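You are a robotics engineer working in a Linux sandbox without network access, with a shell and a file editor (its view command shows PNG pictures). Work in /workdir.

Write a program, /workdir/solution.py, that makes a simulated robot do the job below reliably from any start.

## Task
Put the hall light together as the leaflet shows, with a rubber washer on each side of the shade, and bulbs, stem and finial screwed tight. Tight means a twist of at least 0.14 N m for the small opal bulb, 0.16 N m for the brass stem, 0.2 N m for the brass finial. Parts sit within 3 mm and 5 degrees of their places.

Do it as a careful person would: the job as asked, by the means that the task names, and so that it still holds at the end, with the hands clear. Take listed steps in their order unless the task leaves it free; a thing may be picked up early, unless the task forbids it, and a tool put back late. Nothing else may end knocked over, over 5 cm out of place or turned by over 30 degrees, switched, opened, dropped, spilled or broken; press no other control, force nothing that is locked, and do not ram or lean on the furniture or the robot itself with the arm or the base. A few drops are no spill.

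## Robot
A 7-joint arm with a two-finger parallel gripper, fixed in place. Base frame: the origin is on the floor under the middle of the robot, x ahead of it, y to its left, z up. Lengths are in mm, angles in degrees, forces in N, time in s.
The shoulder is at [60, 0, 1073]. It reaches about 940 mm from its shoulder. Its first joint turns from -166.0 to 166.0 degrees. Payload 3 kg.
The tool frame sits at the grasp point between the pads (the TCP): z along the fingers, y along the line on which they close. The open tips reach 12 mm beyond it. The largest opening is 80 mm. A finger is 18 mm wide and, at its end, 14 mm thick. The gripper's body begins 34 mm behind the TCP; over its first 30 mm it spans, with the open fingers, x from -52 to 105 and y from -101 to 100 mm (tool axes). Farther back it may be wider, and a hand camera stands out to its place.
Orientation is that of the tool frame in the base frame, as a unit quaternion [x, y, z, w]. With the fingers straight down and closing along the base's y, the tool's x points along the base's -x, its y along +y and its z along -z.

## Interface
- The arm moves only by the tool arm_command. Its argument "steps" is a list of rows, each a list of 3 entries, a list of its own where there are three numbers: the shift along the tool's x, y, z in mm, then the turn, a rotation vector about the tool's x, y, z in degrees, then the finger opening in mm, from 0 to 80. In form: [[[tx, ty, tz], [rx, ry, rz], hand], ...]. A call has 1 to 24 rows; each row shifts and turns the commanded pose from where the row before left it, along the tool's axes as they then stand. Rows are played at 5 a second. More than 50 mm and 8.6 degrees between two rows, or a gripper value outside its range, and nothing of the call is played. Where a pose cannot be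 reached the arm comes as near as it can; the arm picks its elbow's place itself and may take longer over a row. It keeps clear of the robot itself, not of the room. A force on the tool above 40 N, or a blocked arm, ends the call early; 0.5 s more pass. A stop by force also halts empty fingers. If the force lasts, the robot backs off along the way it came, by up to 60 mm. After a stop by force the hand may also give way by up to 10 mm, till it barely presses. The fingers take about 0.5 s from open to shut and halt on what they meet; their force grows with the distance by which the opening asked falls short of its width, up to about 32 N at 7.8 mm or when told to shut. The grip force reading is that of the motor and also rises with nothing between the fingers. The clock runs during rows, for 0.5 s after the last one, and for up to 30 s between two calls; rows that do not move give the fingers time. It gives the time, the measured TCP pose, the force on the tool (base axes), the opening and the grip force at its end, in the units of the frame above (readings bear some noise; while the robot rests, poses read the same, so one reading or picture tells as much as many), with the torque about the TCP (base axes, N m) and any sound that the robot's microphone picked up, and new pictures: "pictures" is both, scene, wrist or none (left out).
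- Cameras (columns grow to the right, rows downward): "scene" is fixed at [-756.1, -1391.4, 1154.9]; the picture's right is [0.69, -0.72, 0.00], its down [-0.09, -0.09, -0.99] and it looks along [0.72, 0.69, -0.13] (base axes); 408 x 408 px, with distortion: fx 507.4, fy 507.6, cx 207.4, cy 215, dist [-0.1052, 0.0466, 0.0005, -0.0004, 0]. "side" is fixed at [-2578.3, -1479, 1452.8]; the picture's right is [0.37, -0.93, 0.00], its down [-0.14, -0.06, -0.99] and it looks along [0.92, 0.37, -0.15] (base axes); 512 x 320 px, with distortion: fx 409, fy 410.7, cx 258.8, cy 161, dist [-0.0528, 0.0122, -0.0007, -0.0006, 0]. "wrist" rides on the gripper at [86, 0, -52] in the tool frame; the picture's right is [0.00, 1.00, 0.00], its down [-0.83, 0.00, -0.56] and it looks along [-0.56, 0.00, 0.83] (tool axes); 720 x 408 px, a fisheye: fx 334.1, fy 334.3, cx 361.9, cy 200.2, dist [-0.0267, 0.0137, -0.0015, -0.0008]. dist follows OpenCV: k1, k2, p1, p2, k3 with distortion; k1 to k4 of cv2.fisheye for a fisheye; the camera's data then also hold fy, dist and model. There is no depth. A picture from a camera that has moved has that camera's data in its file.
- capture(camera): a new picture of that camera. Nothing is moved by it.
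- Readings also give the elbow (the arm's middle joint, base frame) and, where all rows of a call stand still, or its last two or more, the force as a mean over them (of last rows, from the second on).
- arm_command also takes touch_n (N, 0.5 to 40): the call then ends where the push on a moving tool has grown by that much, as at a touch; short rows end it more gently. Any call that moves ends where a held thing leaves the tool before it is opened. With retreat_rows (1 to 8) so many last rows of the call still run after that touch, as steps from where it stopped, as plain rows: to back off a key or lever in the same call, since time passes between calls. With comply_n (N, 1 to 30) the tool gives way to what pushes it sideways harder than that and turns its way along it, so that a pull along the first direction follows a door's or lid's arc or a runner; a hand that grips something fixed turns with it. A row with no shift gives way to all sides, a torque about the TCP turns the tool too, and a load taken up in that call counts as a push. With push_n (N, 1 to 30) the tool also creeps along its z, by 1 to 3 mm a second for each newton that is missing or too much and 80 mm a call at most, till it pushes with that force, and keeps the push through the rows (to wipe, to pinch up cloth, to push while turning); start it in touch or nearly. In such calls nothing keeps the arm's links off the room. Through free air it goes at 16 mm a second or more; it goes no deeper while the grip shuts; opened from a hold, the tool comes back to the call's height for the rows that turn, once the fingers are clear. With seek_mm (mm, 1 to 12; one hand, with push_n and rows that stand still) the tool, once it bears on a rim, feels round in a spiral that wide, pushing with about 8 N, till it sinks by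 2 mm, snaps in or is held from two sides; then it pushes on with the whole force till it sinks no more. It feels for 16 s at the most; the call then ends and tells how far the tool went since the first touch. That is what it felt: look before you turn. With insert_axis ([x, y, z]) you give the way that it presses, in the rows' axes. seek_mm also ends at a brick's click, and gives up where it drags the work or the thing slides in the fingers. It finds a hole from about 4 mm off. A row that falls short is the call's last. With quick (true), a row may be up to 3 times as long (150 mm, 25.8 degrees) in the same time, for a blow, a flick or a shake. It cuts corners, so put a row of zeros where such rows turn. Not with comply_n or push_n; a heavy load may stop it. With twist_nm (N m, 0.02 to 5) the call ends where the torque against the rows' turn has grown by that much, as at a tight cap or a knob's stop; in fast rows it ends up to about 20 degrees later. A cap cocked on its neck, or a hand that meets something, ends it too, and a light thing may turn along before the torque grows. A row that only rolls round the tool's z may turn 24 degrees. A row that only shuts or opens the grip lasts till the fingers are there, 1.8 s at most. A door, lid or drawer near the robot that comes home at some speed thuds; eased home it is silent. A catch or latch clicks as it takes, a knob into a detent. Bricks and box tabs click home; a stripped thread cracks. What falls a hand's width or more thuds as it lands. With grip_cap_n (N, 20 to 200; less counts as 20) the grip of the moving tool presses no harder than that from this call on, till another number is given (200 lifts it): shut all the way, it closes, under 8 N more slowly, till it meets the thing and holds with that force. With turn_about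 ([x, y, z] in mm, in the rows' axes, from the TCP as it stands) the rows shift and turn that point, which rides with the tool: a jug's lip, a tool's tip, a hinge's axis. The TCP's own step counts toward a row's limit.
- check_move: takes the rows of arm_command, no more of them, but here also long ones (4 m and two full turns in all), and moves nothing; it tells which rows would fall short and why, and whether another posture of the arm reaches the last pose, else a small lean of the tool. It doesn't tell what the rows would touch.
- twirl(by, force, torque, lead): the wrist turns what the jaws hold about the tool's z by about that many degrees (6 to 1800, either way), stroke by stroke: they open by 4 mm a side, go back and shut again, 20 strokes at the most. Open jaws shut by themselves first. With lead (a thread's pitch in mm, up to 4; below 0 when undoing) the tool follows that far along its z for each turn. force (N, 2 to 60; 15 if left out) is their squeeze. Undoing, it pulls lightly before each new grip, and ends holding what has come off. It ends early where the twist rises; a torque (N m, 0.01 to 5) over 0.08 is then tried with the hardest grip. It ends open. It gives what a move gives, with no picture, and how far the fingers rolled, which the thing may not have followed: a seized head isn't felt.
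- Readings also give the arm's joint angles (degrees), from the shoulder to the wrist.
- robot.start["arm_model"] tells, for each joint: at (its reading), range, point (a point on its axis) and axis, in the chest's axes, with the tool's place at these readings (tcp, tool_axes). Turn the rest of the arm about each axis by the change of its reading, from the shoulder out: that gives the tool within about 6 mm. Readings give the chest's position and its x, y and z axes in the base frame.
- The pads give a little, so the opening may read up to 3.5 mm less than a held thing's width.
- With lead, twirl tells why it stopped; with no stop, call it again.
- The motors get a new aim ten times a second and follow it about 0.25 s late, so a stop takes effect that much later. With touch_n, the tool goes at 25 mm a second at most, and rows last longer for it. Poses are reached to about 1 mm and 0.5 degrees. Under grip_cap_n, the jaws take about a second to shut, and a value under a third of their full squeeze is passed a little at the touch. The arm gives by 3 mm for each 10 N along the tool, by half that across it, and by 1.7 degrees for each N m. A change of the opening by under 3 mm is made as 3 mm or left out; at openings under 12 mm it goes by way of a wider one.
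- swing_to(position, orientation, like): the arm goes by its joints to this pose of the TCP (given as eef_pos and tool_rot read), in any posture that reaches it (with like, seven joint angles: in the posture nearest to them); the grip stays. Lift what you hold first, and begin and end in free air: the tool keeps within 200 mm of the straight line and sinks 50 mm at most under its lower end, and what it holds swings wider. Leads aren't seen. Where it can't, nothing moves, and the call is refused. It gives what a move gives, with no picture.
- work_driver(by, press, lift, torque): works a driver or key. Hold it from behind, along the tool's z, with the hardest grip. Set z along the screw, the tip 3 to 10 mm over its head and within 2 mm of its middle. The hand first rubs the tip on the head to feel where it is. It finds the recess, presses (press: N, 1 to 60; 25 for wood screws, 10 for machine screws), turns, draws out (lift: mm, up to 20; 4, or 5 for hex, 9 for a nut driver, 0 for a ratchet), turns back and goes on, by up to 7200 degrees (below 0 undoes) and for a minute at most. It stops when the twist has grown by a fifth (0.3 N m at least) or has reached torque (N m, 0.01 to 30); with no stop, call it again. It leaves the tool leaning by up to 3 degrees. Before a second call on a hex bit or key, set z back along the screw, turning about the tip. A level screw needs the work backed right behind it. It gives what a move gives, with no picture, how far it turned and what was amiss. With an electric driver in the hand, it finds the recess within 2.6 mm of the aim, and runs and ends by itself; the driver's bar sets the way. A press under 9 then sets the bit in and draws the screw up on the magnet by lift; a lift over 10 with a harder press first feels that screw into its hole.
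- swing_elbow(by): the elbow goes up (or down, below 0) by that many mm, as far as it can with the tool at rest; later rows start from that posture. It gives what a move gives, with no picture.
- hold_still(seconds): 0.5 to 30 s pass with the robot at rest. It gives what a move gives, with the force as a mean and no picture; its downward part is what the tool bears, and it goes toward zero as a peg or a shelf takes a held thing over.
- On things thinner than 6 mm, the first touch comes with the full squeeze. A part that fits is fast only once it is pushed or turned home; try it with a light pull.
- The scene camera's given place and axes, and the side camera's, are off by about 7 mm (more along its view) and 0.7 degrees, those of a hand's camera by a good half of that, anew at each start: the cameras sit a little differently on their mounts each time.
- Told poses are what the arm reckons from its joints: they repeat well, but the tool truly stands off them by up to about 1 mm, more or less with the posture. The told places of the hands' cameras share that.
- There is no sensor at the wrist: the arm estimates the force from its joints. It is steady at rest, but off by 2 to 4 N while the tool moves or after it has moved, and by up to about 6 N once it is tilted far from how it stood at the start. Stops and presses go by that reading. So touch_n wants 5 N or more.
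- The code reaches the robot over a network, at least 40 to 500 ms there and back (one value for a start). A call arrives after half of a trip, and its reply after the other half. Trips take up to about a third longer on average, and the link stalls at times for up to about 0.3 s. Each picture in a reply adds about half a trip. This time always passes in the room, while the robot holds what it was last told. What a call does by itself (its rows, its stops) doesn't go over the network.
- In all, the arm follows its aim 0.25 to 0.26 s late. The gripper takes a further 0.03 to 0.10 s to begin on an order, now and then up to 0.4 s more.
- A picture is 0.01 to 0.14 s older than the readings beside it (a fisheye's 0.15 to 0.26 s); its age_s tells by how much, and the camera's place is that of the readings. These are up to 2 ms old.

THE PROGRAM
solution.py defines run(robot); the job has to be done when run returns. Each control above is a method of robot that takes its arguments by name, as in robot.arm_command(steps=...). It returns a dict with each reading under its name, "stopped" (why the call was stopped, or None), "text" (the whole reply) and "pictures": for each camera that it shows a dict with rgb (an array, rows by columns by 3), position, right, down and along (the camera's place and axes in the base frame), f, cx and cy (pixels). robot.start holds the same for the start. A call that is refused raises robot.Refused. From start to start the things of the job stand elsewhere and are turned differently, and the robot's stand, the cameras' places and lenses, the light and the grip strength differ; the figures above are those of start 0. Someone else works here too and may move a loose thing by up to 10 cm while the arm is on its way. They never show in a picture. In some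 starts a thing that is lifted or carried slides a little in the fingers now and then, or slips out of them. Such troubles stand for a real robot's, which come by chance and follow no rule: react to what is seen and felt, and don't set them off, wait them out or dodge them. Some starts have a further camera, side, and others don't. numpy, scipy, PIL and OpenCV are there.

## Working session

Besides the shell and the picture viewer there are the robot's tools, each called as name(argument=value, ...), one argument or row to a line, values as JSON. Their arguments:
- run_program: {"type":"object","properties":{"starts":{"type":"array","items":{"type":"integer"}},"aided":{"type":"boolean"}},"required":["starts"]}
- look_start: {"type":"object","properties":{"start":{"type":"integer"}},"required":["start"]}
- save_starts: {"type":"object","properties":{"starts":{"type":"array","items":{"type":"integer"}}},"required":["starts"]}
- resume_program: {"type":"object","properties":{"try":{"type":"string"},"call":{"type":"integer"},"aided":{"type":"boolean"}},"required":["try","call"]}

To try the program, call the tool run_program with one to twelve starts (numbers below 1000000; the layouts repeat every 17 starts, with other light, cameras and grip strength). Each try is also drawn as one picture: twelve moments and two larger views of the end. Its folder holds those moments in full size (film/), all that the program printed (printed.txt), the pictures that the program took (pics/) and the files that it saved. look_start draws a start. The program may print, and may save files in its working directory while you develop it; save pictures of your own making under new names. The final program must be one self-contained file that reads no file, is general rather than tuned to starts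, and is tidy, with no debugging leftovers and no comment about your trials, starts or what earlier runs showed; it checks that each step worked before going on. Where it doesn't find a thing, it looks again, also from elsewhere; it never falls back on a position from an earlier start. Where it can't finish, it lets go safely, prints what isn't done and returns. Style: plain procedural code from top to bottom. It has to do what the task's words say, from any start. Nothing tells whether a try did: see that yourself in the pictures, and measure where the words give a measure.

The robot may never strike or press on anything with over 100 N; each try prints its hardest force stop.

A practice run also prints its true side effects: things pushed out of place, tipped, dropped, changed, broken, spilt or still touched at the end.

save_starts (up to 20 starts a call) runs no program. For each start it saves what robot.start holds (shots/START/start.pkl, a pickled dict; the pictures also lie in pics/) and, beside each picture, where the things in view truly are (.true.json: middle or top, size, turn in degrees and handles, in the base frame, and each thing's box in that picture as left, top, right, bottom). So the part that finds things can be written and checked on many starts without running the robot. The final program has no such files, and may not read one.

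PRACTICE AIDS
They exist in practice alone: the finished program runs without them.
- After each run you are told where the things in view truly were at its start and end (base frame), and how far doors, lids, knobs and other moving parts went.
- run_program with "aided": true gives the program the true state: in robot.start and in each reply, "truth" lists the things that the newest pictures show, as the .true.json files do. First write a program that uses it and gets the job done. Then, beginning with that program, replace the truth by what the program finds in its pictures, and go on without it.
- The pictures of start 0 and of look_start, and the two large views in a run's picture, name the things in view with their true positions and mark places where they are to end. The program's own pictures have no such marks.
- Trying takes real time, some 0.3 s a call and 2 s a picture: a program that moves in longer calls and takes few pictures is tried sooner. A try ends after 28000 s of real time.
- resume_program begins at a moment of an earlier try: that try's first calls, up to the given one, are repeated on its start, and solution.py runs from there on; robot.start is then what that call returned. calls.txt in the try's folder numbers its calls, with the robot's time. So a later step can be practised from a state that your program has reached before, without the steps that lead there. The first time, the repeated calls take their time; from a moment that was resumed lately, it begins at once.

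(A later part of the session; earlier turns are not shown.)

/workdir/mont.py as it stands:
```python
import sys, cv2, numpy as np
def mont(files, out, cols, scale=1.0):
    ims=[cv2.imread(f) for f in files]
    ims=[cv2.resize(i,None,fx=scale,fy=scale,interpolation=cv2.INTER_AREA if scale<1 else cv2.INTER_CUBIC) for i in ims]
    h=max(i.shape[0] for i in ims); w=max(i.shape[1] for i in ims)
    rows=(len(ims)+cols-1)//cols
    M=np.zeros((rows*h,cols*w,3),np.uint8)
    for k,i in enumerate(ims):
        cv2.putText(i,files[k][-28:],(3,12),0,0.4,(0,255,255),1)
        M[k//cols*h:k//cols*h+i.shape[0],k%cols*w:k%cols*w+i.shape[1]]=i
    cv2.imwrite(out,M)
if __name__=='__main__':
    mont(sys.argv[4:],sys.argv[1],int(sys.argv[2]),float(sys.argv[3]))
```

View /workdir/v/w.png

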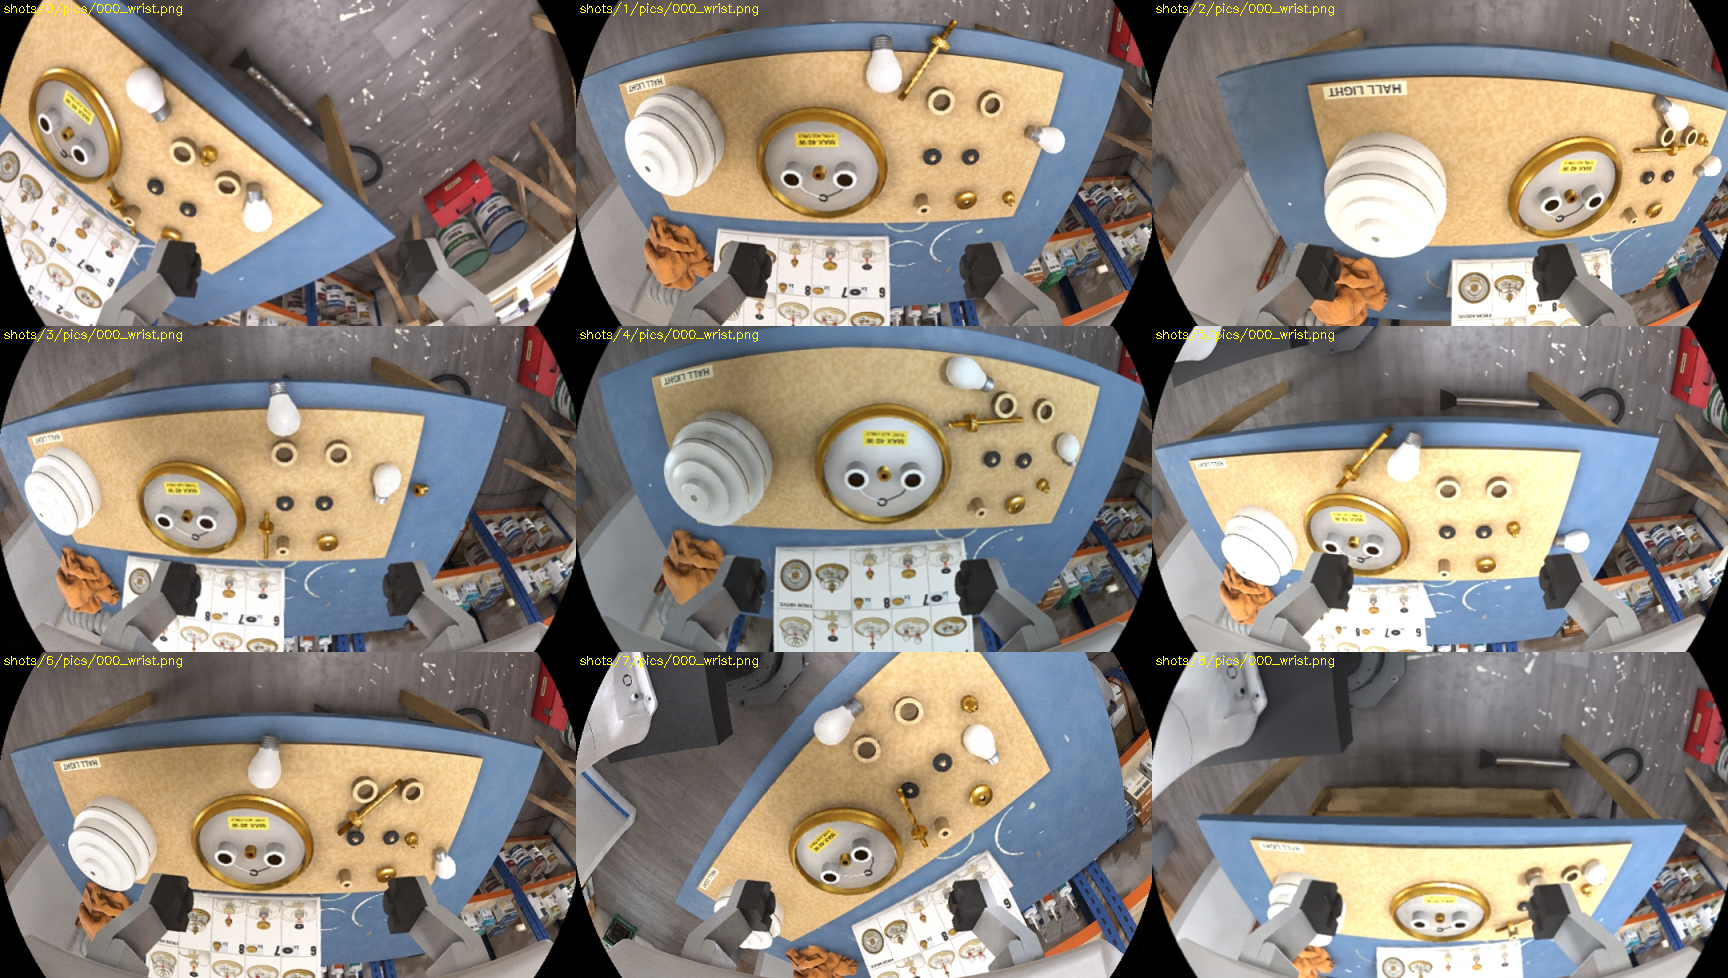

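View /workdir/v/s.png

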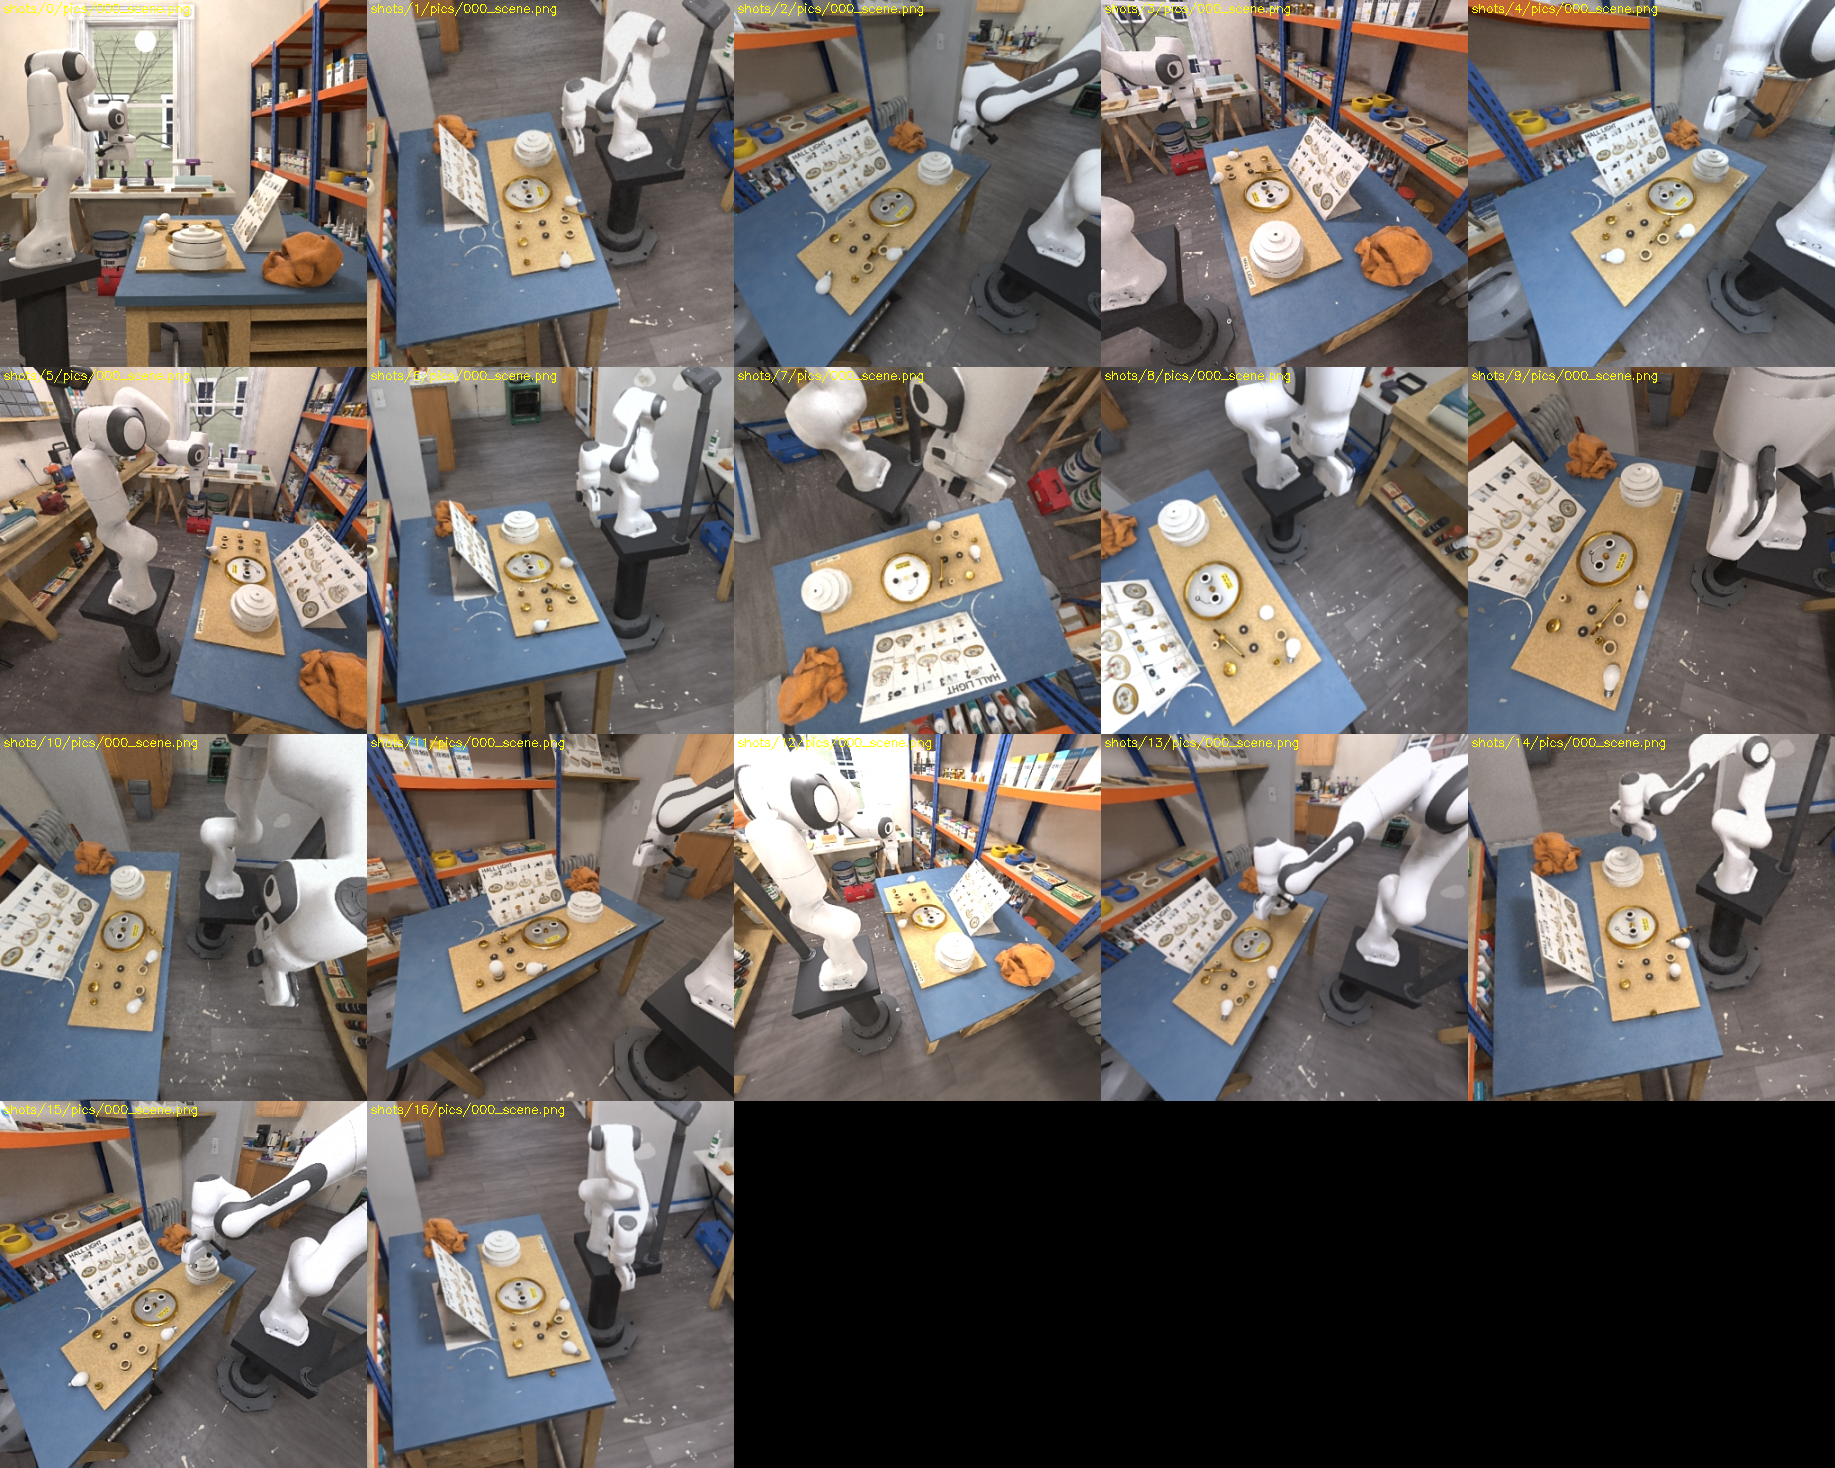

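look_start(
  start=4,
)

```text
time_s: 0.0
eef_pos: [396.7, 186.5, 1087.7]
tool_rot: [0.0, 1.0, 0.0, 0.0]
wrist_force: [0.0, 0.0, 0.0]
ft_torque: [0.0, 0.0, 0.0]
opening: 80.0
grasp_force: 0.1
joint angles: [26.2, -29.7, 2.5, 145.6, 1.4, 64.0, 27.8]
elbow: [-17.9, -33.9, 1388.0]
chest position: [0.1, 0.1, 1073.2]
chest axes: [[1.0, 0.0, 0.0], [0.0, 1.0, 0.0], [0.0, 0.0, 1.0]]
pictures: runs/002_start4/pics/000_scene.png, runs/002_start4/pics/000_wrist.png, runs/002_start4/pics/000_side.png
```

```bash
cd /workdir; cat shots/4/pics/000_wrist.true.json; echo; python3 -c "
import cv2
i=cv2.imread('shots/4/pics/000_wrist.png'); cv2.imwrite('v/a.png',cv2.resize(i,None,fx=2.2,fy=2.2,interpolation=cv2.INTER_CUBIC))"; ls pics
```

```text
{"time_s": 0.0, "things": [{"name": "rubber shade washer", "centre": [510.0, 410.0, 762.0], "size": [32.0, 32.0, 4.0], "yaw": -90.0, "tilt": 0, "foot_top_z": [760.0, 764.0], "box": [510, 156, 532, 177]}, {"name": "stepped glass shade", "centre": [518.0, -67.0, 811.0], "size": [190.0, 185.0, 118.0], "yaw": -56.0, "tilt": 0, "foot_top_z": [752.0, 870.0], "box": [111, 98, 249, 254]}, {"name": "rubber shade washer", "centre": [510.0, 480.0, 762.0], "size": [32.0, 32.0, 4.0], "yaw": -90.0, "tilt": 0, "foot_top_z": [760.0, 764.0], "box": [551, 158, 570, 180]}, {"name": "brass trim disc", "centre": [610.0, 495.0, 765.0], "size": [44.0, 44.0, 11.0], "yaw": -90.0, "tilt": 0, "foot_top_z": [760.0, 771.0], "box": [537, 212, 563, 236]}, {"name": "small opal bulb", "centre": [370.0, 340.0, 772.0], "size": [47.0, 47.0, 80.0], "yaw": 113.0, "tilt": 77, "foot_top_z": [736.0, 808.0], "box": [460, 35, 524, 85]}, {"name": "small opal bulb", "centre": [478.0, 578.0, 772.0], "size": [47.0, 47.0, 80.0], "yaw": 87.0, "tilt": 77, "foot_top_z": [736.0, 808.0], "box":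 [599, 132, 631, 176]}, {"name": "brass stem", "centre": [441.0, 384.0, 764.0], "size": [30.0, 30.0, 142.0], "yaw": 165.0, "tilt": 84, "foot_top_z": [738.0, 789.0], "box": [464, 105, 561, 139]}, {"name": "brass finial", "centre": [564.0, 551.0, 768.0], "size": [27.0, 27.0, 32.0], "yaw": -109.0, "tilt": 0, "foot_top_z": [752.0, 784.0], "box": [575, 190, 592, 209]}, {"name": "hall light pan", "centre": [540.0, 220.0, 769.0], "size": [228.0, 228.0, 34.0], "yaw": -90.0, "tilt": 0, "foot_top_z": [752.0, 786.0], "box": [299, 98, 469, 248]}, {"name": "hall light board", "centre": [510.0, 220.0, 763.0], "size": [840.0, 340.0, 47.0], "yaw": -90.0, "tilt": 0, "foot_top_z": [740.0, 787.0], "box": [81, 64, 666, 242]}]}
```

View /workdir/v/a.png

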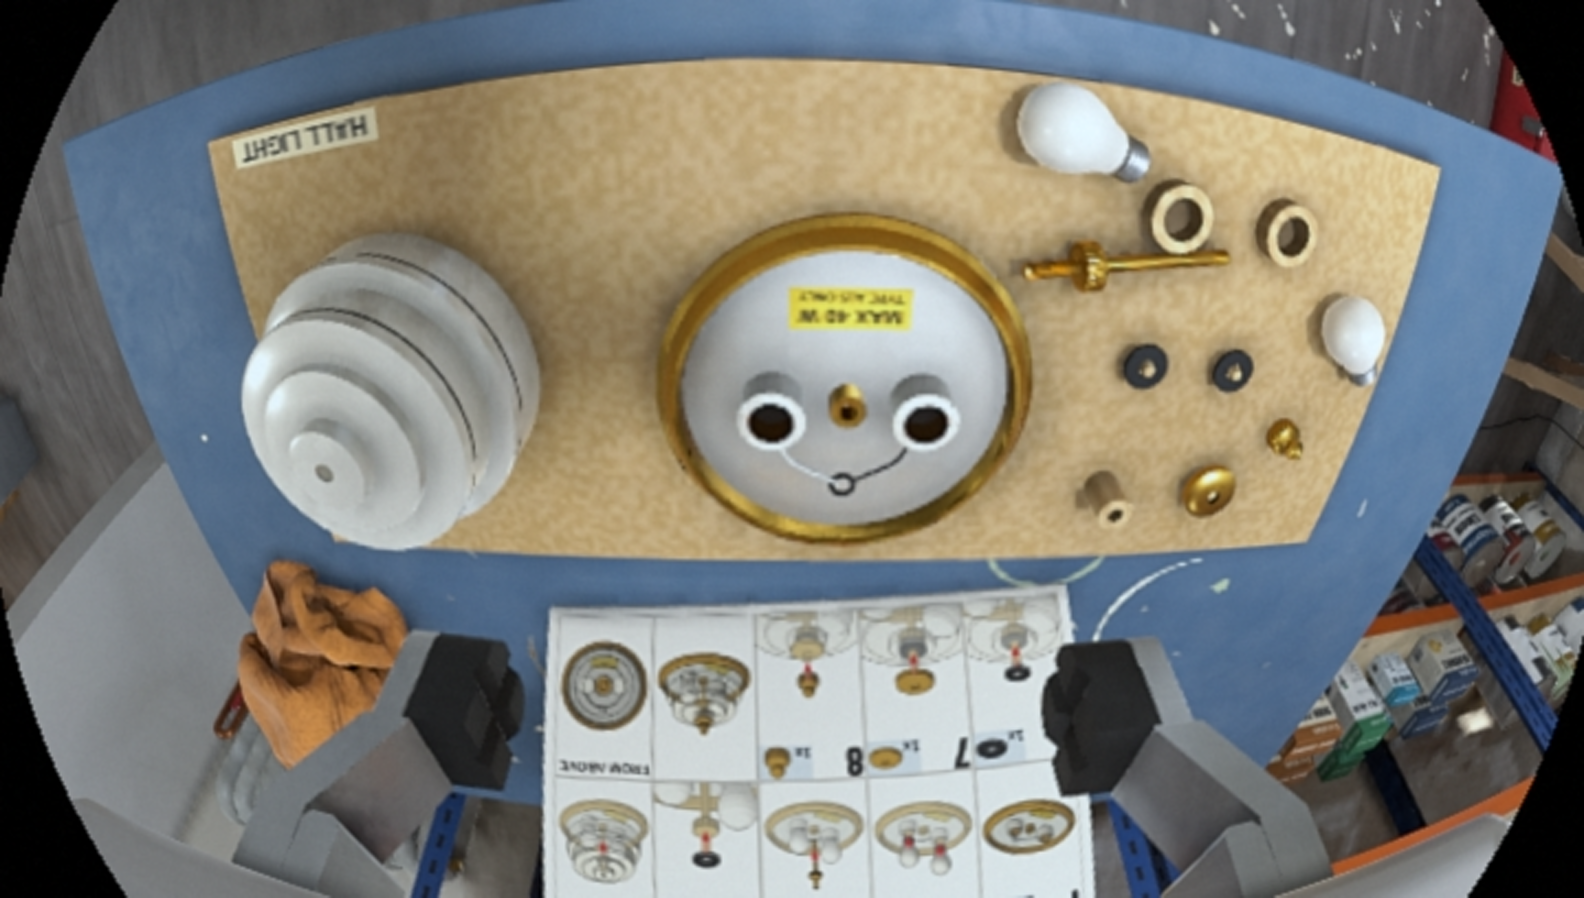

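```bash
cd /workdir; ls -R runs | head -30; python3 mont.py v/a.png 2 1.3 runs/002_start4/pics/000_scene.png runs/002_start4/pics/000_wrist.png runs/002_start4/pics/000_side.png
```

```text
runs:
002_start4

runs/002_start4:
pics

runs/002_start4/pics:
000_scene.json
000_scene.png
000_side.json
000_side.png
000_wrist.json
000_wrist.png
```

View /workdir/v/a.png

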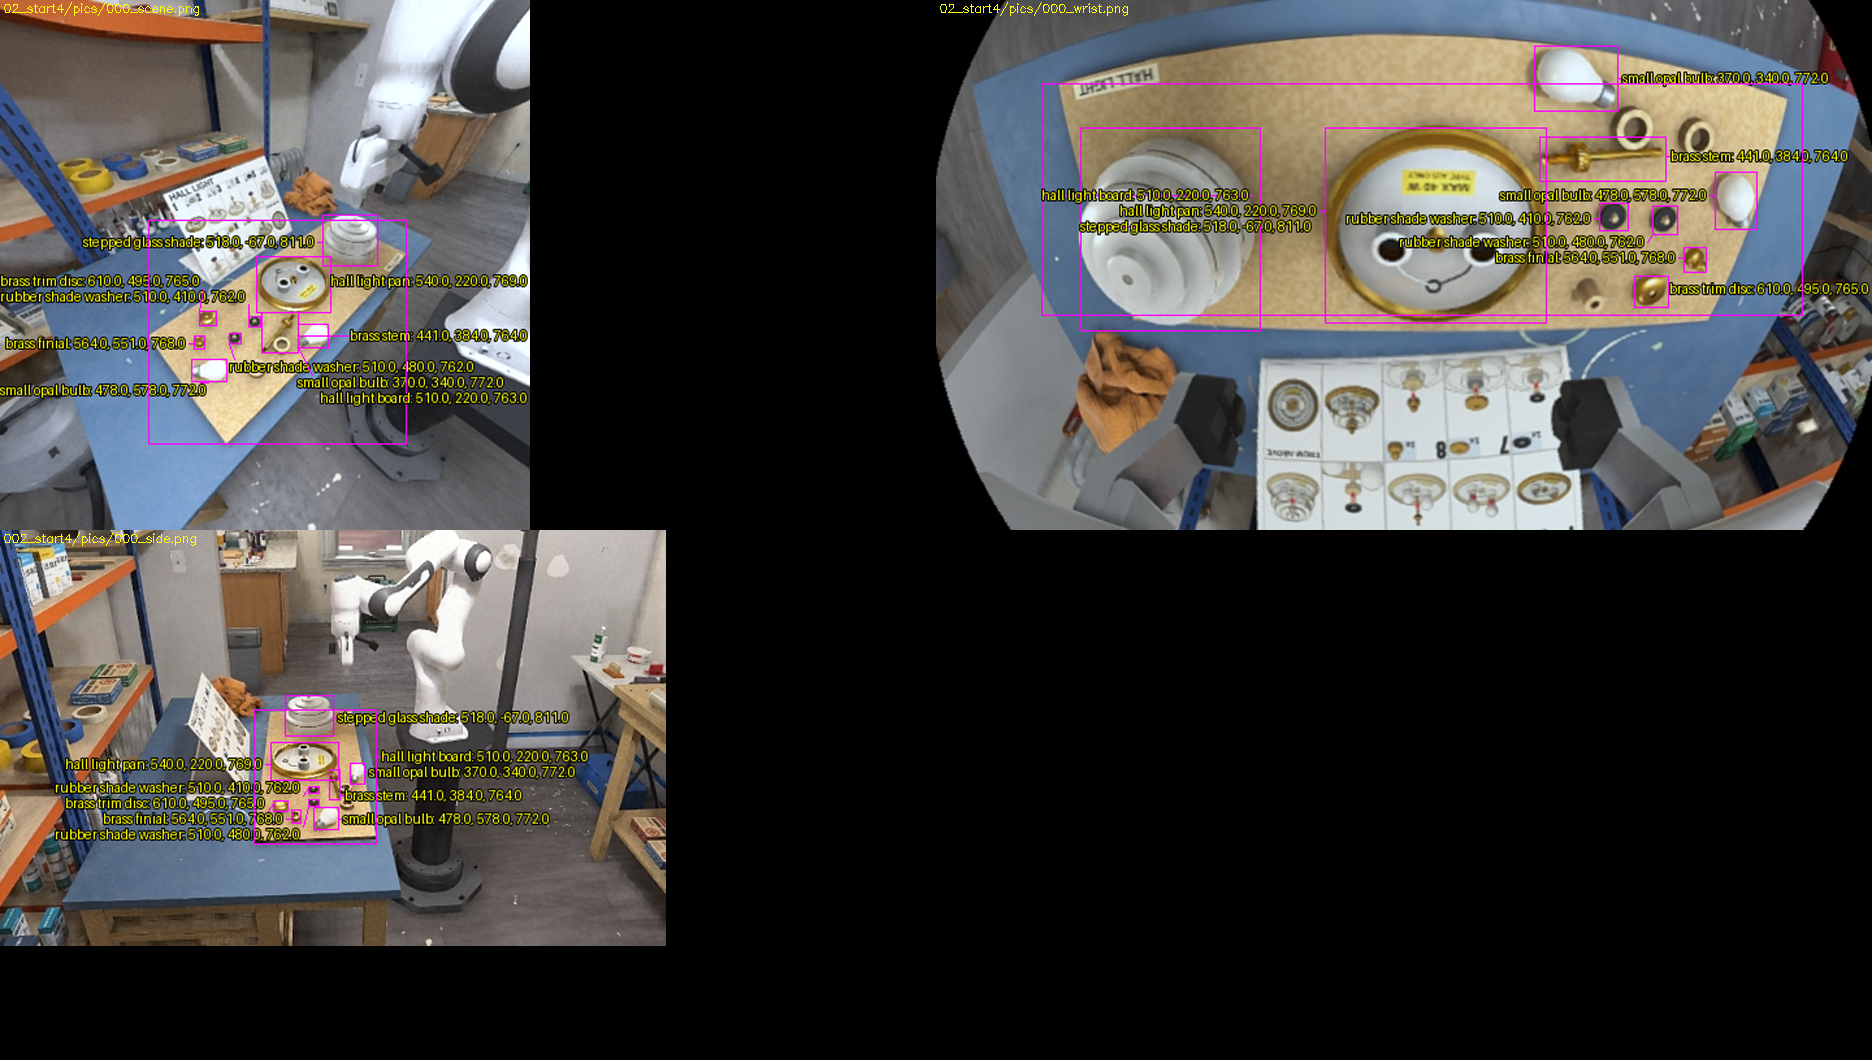

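```bash
cd /workdir; cat > lib0.py <<'E'
import pickle
import numpy as np, cv2
from scipy.spatial.transform import Rotation as Rot
S={}
def note(r):
    S['r']=r; S['p']=np.array(r['eef_pos'],float); S['R']=Rot.from_quat(r['tool_rot']).as_matrix()
    return r
def brief(tag,r):
    print(tag,'t',r['time_s'],'p',r['eef_pos'],'z',np.round(Rot.from_quat(r['tool_rot']).as_matrix()[:,2],3),'F',r['wrist_force'],'T',r['ft_torque'],'op',r['opening'],r['grasp_force'],'J',r['joint angles'],'stop',r['stopped'])
    extra=[l for l in r['text'].split('\n') if l.split(':')[0] not in ('time_s','eef_pos','tool_rot','wrist_force','ft_torque','opening','grasp_force','joint angles','elbow','chest position','chest axes','pictures')]
    if extra: print('    ',extra)
def unit(v):
    v=np.array(v,float); return v/np.linalg.norm(v)
def frame(z,x):
    z=unit(z); x=np.array(x,float); x=unit(x-z*(x@z)); return np.column_stack([x,np.cross(z,x),z])
def down(yaw=0):
    return Rot.from_euler('z',yaw,degrees=True).as_matrix()@np.diag([-1.,1,-1])
def rows_to(p0,R0,p,R,hand,mm=45,deg=8):
    rv=Rot.from_matrix(R0.T@R).as_rotvec(degrees=True)
    n=int(max(1,np.ceil(np.linalg.norm(p-p0)/mm),np.ceil(np.linalg.norm(rv)/deg)))
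    out=[]
    for i in range(n):
        Ri=R0@Rot.from_rotvec(rv*i/n,degrees=True).as_matrix()
        out.append([(Ri.T@(p-p0)/n).tolist(),(rv/n).tolist(),float(hand)])
    return out
def go(p=None,R=None,hand=None,mm=45,deg=8,tag='go',still=0,**kw):
    p=S['p'] if p is None else np.array(p,float); R=S['R'] if R is None else R
    if hand is not None: S['hand']=hand
    rows=rows_to(S['p'],S['R'],p,R,S['hand'],mm,deg)+[[[0,0,0],[0,0,0],S['hand']]]*still
    pics=kw.pop('pictures','none')
    while rows:
        r=note(S['robot'].arm_command(steps=rows[:24],pictures=pics if len(rows)<=24 else 'none',**kw)); rows=rows[24:]
        if r['stopped']: break
    brief(tag,r); return r
def grip(hand,n=1,**kw):
    S['hand']=hand
    r=note(S['robot'].arm_command(steps=[[[0,0,0],[0,0,0],hand]]*n,**kw)); brief('grip',r); return r
def snap(name,cam='wrist'):
    r=S['robot'].capture(camera=cam)
    p=dict(r['pictures'][cam]); p['tcp']=S['p'].copy(); p['R']=S['R'].copy(); p['truth']=r.get('truth')
    pickle.dump(p,open(name+'.pkl','wb')); cv2.imwrite(name+'.png',p['rgb'][:,:,::-1])
    if r.get('truth') and S.get('verbose'):
        for t in r['truth']: print('   ',t)
    return p
def begin(robot):
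    S['robot']=robot; note(robot.start); S['hand']=80 if robot.start['opening']>78 else robot.start['opening']
CAMP=np.array([86.,0,-52]); CAMR=np.column_stack([[0,1,0],[-0.8273,0,-0.5617],[-0.5617,0,0.8273]])
def look_pose(target,dirn,dist,xhint):
    a=unit(dirn); dn=-np.array(xhint,float); dn=unit(dn-a*(dn@a)); rt=np.cross(dn,a)
    Rc=np.column_stack([rt,dn,a]); R=Rc@np.linalg.inv(CAMR); R=Rot.from_matrix(R).as_matrix()
    return np.array(target)-a*dist-R@CAMP,R
E
cat > m.py <<'E'
def run(robot):
    begin(robot)
    print([k for k in robot.start])
    p,R=look_pose([770,230,850],[1,0,-0.75],270,[-1,0,0]); go(p,R,still=2); snap('leaf0')
    p,R=look_pose([770,320,860],[1,0,-0.75],200,[-1,0,0]); go(p,R,still=2); snap('leaf1')
    p,R=look_pose([770,150,860],[1,0,-0.75],200,[-1,0,0]); go(p,R,still=2); snap('leaf2')
    go([540,220,900],down(),still=2); snap('pan0')
    go([540,220,830],down(),still=2); snap('pan1')
    go([540,220,900],down(),still=2)
    go([540,450,850],down(),still=2); snap('parts0')
    go([600,470,810],down(),still=2); snap('parts1')
    go([450,420,830],down(),still=2); snap('parts2')
    go([450,420,980],down(),still=2)
    go([500,-67,980],down(),still=2); snap('shade0')
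    go([500,-67,910],down(),still=2); snap('shade1')
    go([500,-67,1000],down(),still=2)
E
cat lib0.py m.py > solution.py
```

```text
(no output)
```

run_program(
  starts=[4],
  aided=true,
)

```text
start 4: the program ran to its end; ended at 26 s after 23 calls; force stops 0; side effects: none; picture: runs/003_start4/film.png
truly, at the start (base frame, mm): rubber shade washer middle [510.0, 410.0, 762.0], turned -90.0 degrees; stepped glass shade middle [518.0, -67.0, 811.0], turned -56.0 degrees; rubber shade washer middle [510.0, 480.0, 762.0], turned -90.0 degrees; brass trim disc middle [610.0, 495.0, 765.0], turned -90.0 degrees; small opal bulb middle [370.0, 340.0, 772.0], turned 113.0 degrees; small opal bulb middle [478.0, 578.0, 772.0], turned 87.0 degrees; brass stem middle [441.0, 384.0, 764.0], turned 165.0 degrees; brass finial middle [564.0, 551.0, 768.0], turned -109.0 degrees; hall light pan middle [540.0, 220.0, 769.0], turned -90.0 degrees; hall light board middle [510.0, 220.0, 763.0], turned -90.0 degrees
truly, at the end (base frame, mm): rubber shade washer middle [510.0, 410.0, 762.0], turned -90.0 degrees; stepped glass shade middle [518.0, -67.0, 811.0], turned -56.0 degrees; rubber shade washer middle [510.0, 480.0, 762.0], turned -90.0 degrees; brass trim disc middle [610.0, 495.0, 765.0], turned -90.0 degrees; small opal bulb middle [370.0, 340.0, 772.0], turned 113.0 degrees; small opal bulb middle [478.0, 578.0, 772.0], turned 87.0 degrees; brass stem middle [441.0, 384.0, 764.0], turned 165.0 degrees; brass finial middle [564.0, 551.0, 768.0], turned -109.0 degrees; hall light pan middle [540.0, 220.0, 769.0], turned -90.0 degrees; hall light board middle [510.0, 220.0, 763.0], turned -90.0 degrees
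oints allow a turn about the tool's z of: [100.0, -270.0]"]
go t 9.8 p [539.5, 219.8, 829.3] z [-0.004  0.    -1.   ] F [0.0, 1.0, 0.1] T [-0.1, -0.05, 0.05] op 80.0 0.2 J [17.1, 21.0, 7.1, 131.6, -5.3, 27.8, 28.5] stop None
     ['mean force: [0.08, 1.0, -0.12]', "joints allow a turn about the tool's z of: [130.0, -270.0]"]
go t 11.4 p [539.9, 220.1, 900.4] z [-0.002  0.    -1.   ] F [0.4, 0.0, -2.1] T [0.1, 0.1, -0.02] op 80.0 0.1 J [16.1, 11.8, 8.4, 131.6, -2.8, 36.9, 26.7] stop None
     ['mean force: [-0.27, -0.1, -1.92]', "joints allow a turn about the tool's z of: [100.0, -270.0]"]
go t 13.6 p [539.5, 450.3, 849.3] z [ 0.004 -0.006 -1.   ] F [-0.8, -0.1, -0.7] T [0.01, -0.06, 0.05] op 80.0 0.1 J [33.7, 35.7, 10.5, 102.3, -9.5, 43.0, 48.9] stop None
     ['mean force: [-0.47, 0.11, -0.39]', "joints allow a turn about the tool's z of: [100.0, -280.0]"]
go t 15.1 p [599.9, 469.5, 810.0] z [ 0.     0.004 -1.   ] F [-0.5, 0.7, -1.5] T [0.01, 0.0, 0.1] op 80.0 0.1 J [33.5, 48.9, 9.3, 84.8, -9.4, 46.8, 46.2] stop None
     ['mean force: [-0.42, 0.98, -1.14]', "joints allow a turn about the tool's z of: [100.0, -280.0]"]
go t 17.1 p [449.4, 419.3, 830.4] z [-0.     0.004 -1.   ] F [0.3, 0.2, -1.1] T [0.09, 0.07, 0.09] op 80.0 0.1 J [35.5, 26.5, 11.2, 122.3, -9.2, 31.9, 53.2] stop None
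     ['mean force: [0.04, 0.25, -1.12]', "joints allow a turn about the tool's z of: [110.0, -290.0]"]
go t 19.1 p [450.8, 420.9, 980.2] z [-0.004 -0.002 -1.   ] F [-0.6, -0.2, -2.1] T [0.04, -0.04, 0.04] op 80.0 0.1 J [33.3, 10.8, 14.3, 119.1, -3.2, 50.7, 49.6] stop None
     ['mean force: [-0.86, 0.11, -2.02]', "joints allow a turn about the tool's z of: [70.0, -290.0]"]
go t 22.2 p [501.8, -66.7, 981.0] z [ 0.002 -0.004 -1.   ] F [-0.9, 0.1, -1.5] T [0.06, -0.04, -0.01] op 80.0 0.0 J [5.7, -10.2, -14.3, 144.5, -3.8, 45.4, -5.6] stop None
     ['mean force: [-0.85, 0.06, -1.35]', "joints allow a turn about the tool's z of: [130.0, -240.0]"]
go t 23.8 p [500.0, -66.9, 909.6] z [-0.     0.002 -1.   ] F [0.1, 0.8, 1.5] T [-0.06, -0.04, 0.14] op 80.0 0.1 J [6.1, -1.3, -14.8, 147.6, -0.4, 33.7, -8.9] stop None
     ['mean force: [0.28, 0.67, 0.68]', "joints allow a turn about the tool's z of: [120.0, -200.0]"]
go t 25.6 p [499.5, -67.2, 1000.0] z [ 0.002  0.002 -1.   ] F [-0.9, 1.3, -1.1] T [-0.15, -0.09, 0.0] op 80.0 0.1 J [5.3, -12.5, -13.9, 143.6, -3.8, 48.5, -5.8] stop None
     ['mean force: [-0.88, 1.04, -1.1]', "joints allow a turn about the tool's z of: [130.0, -240.0]"]
```

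```bash
cd /workdir; ls runs/003_start4 runs/003_start4/pics; head -12 runs/003_start4/printed.txt; cat runs/003_start4/calls.txt | head -8; cd runs/003_start4; python3 -c "
import cv2,numpy as np
ims=[cv2.rotate(cv2.resize(cv2.imread(f'leaf{i}.png'),None,fx=2,fy=2,interpolation=cv2.INTER_CUBIC),cv2.ROTATE_180) for i in range(3)]
cv2.imwrite('../../v/a.png',np.vstack(ims[:2])); cv2.imwrite('../../v/b.png',ims[2])"
```

```text
runs/003_start4:
calls.txt
film
film.png
leaf0.pkl
leaf0.png
leaf1.pkl
leaf1.png
leaf2.pkl
leaf2.png
pan0.pkl
pan0.png
pan1.pkl
pan1.png
parts0.pkl
parts0.png
parts1.pkl
parts1.png
parts2.pkl
parts2.png
pics
printed.txt
shade0.pkl
shade0.png
shade1.pkl
shade1.png
solution.py

runs/003_start4/pics:
000_scene.json
000_scene.png
000_side.json
000_side.png
000_wrist.json
000_wrist.png
002_wrist.json
002_wrist.png
004_wrist.json
004_wrist.png
007_wrist.json
007_wrist.png
009_wrist.json
009_wrist.png
011_wrist.json
011_wrist.png
015_wrist.json
015_wrist.png
017_wrist.json
017_wrist.png
020_wrist.json
020_wrist.png
024_wrist.json
024_wrist.png
026_wrist.json
026_wrist.png
['stopped', 'text', 'time_s', 'eef_pos', 'tool_rot', 'wrist_force', 'ft_torque', 'opening', 'grasp_force', 'joint angles', 'elbow', 'chest position', 'chest axes', 'truth', 'pictures', 'arm_model']
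go t 2.4 p [652.4, 229.8, 990.8] z [ 0.327 -0.002 -0.945] F [-0.4, 1.0, -2.0] T [-0.21, -0.09, -0.14] op 80.0 0.0 J [20.7, 13.1, 1.1, 119.6, -14.7, 30.4, 33.4] stop None
     ['mean force: [-0.02, 0.98, -1.81]', "joints allow a turn about the tool's z of: [90.0, -250.0]"]
go t 4.1 p [708.0, 320.1, 958.5] z [ 0.322  0.002 -0.947] F [-0.8, 0.3, -2.1] T [-0.03, -0.16, -0.06] op 80.0 0.1 J [25.6, 29.8, 1.9, 98.7, -16.1, 35.8, 38.8] stop None
     ['mean force: [-0.57, 0.57, -0.79]', "joints allow a turn about the tool's z of: [120.0, -270.0]"]
go t 6.1 p [708.4, 149.8, 959.7] z [ 0.322  0.002 -0.947] F [0.6, 0.8, -1.1] T [0.02, -0.07, -0.01] op 80.0 0.0 J [11.4, 20.3, 1.9, 114.5, -10.4, 27.3, 21.6] stop None
     ['mean force: [-0.39, 0.76, -1.33]', "joints allow a turn about the tool's z of: [140.0, -260.0]"]
go t 8.3 p [540.2, 220.2, 898.9] z [ 0.008 -0.    -1.   ] F [0.5, -0.6, -1.2] T [0.03, -0.04, 0.18] op 80.0 0.0 J [16.4, 11.8, 8.2, 132.0, -3.2, 35.9, 27.1] stop None
     ['mean force: [0.17, -0.41, -1.45]', "joints allow a turn about the tool's z of: [100.0, -270.0]"]
go t 9.8 p [539.5, 219.8, 829.3] z [-0.004  0.    -1.   ] F [0.0, 1.0, 0.1] T [-0.1, -0.05, 0.05] op 80.0 0.2 J [17.1, 21.0, 7.1, 131.6, -5.3, 27.8, 28.5] stop None
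     ['mean force: [0.08, 1.0, -0.12]', "joints allow a turn about the tool's z of: [130.0, -270.0]"]
go t 11.4 p [539.9, 220.1, 900.4] z [-0.002  0.    -1.   ] F [0.4, 0.0, -2.1] T [0.1, 0.1, -0.02] op 80.0 0.1 J [16.1, 11.8, 8.4, 131.6, -2.8, 36.9, 26.7] stop None
1 2.4 s arm_command
2 2.5 s capture
3 4.1 s arm_command
4 4.2 s capture
5 6.1 s arm_command
6 6.2 s capture
7 8.3 s arm_command
8 8.4 s capture
```

View /workdir/v/a.png

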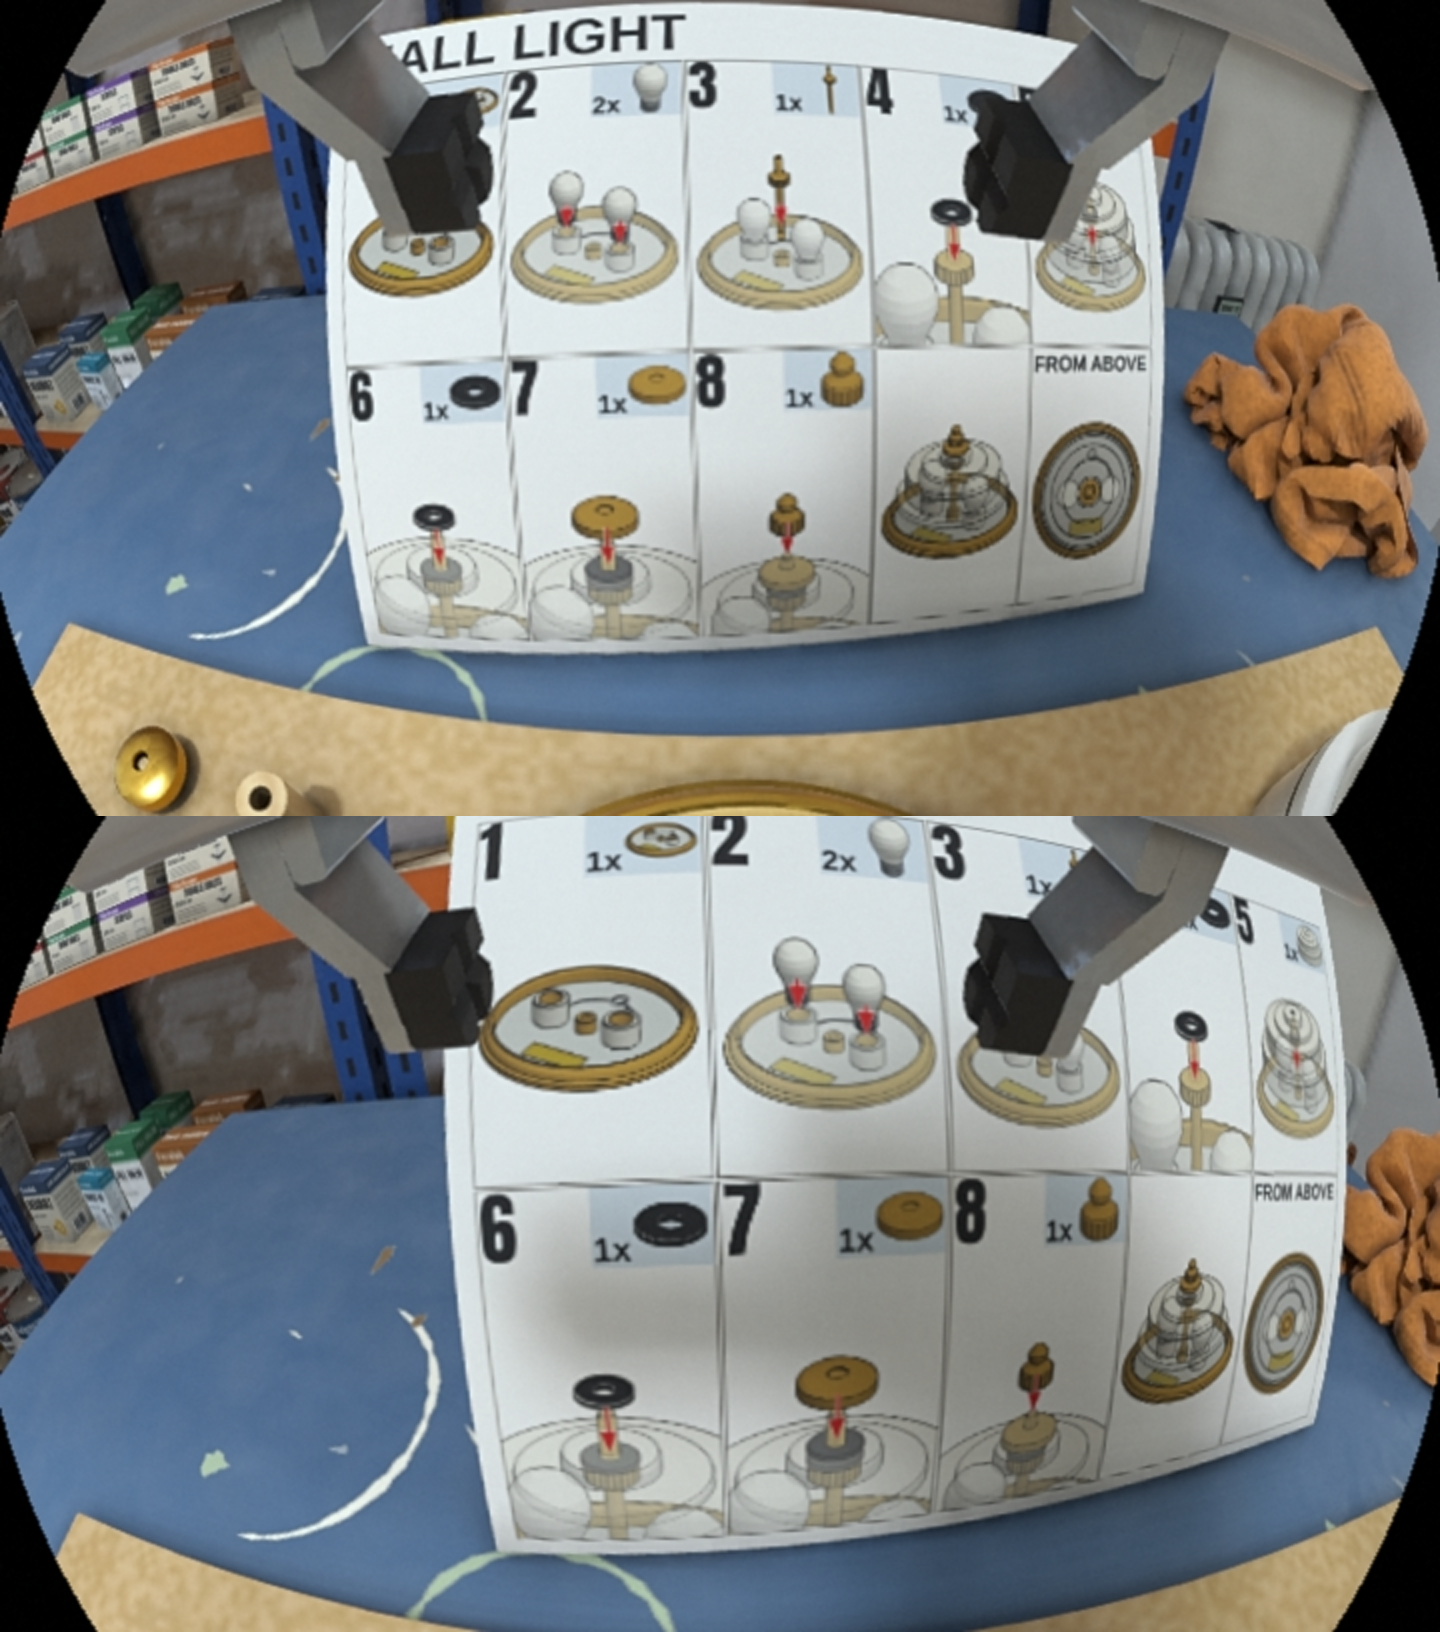

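```bash
cd /workdir; R=runs/003_start4; python3 mont.py v/a.png 2 1.35 $R/pan0.png $R/pan1.png $R/parts0.png $R/parts1.png $R/parts2.png $R/shade1.png
```

```text
(no output)
```

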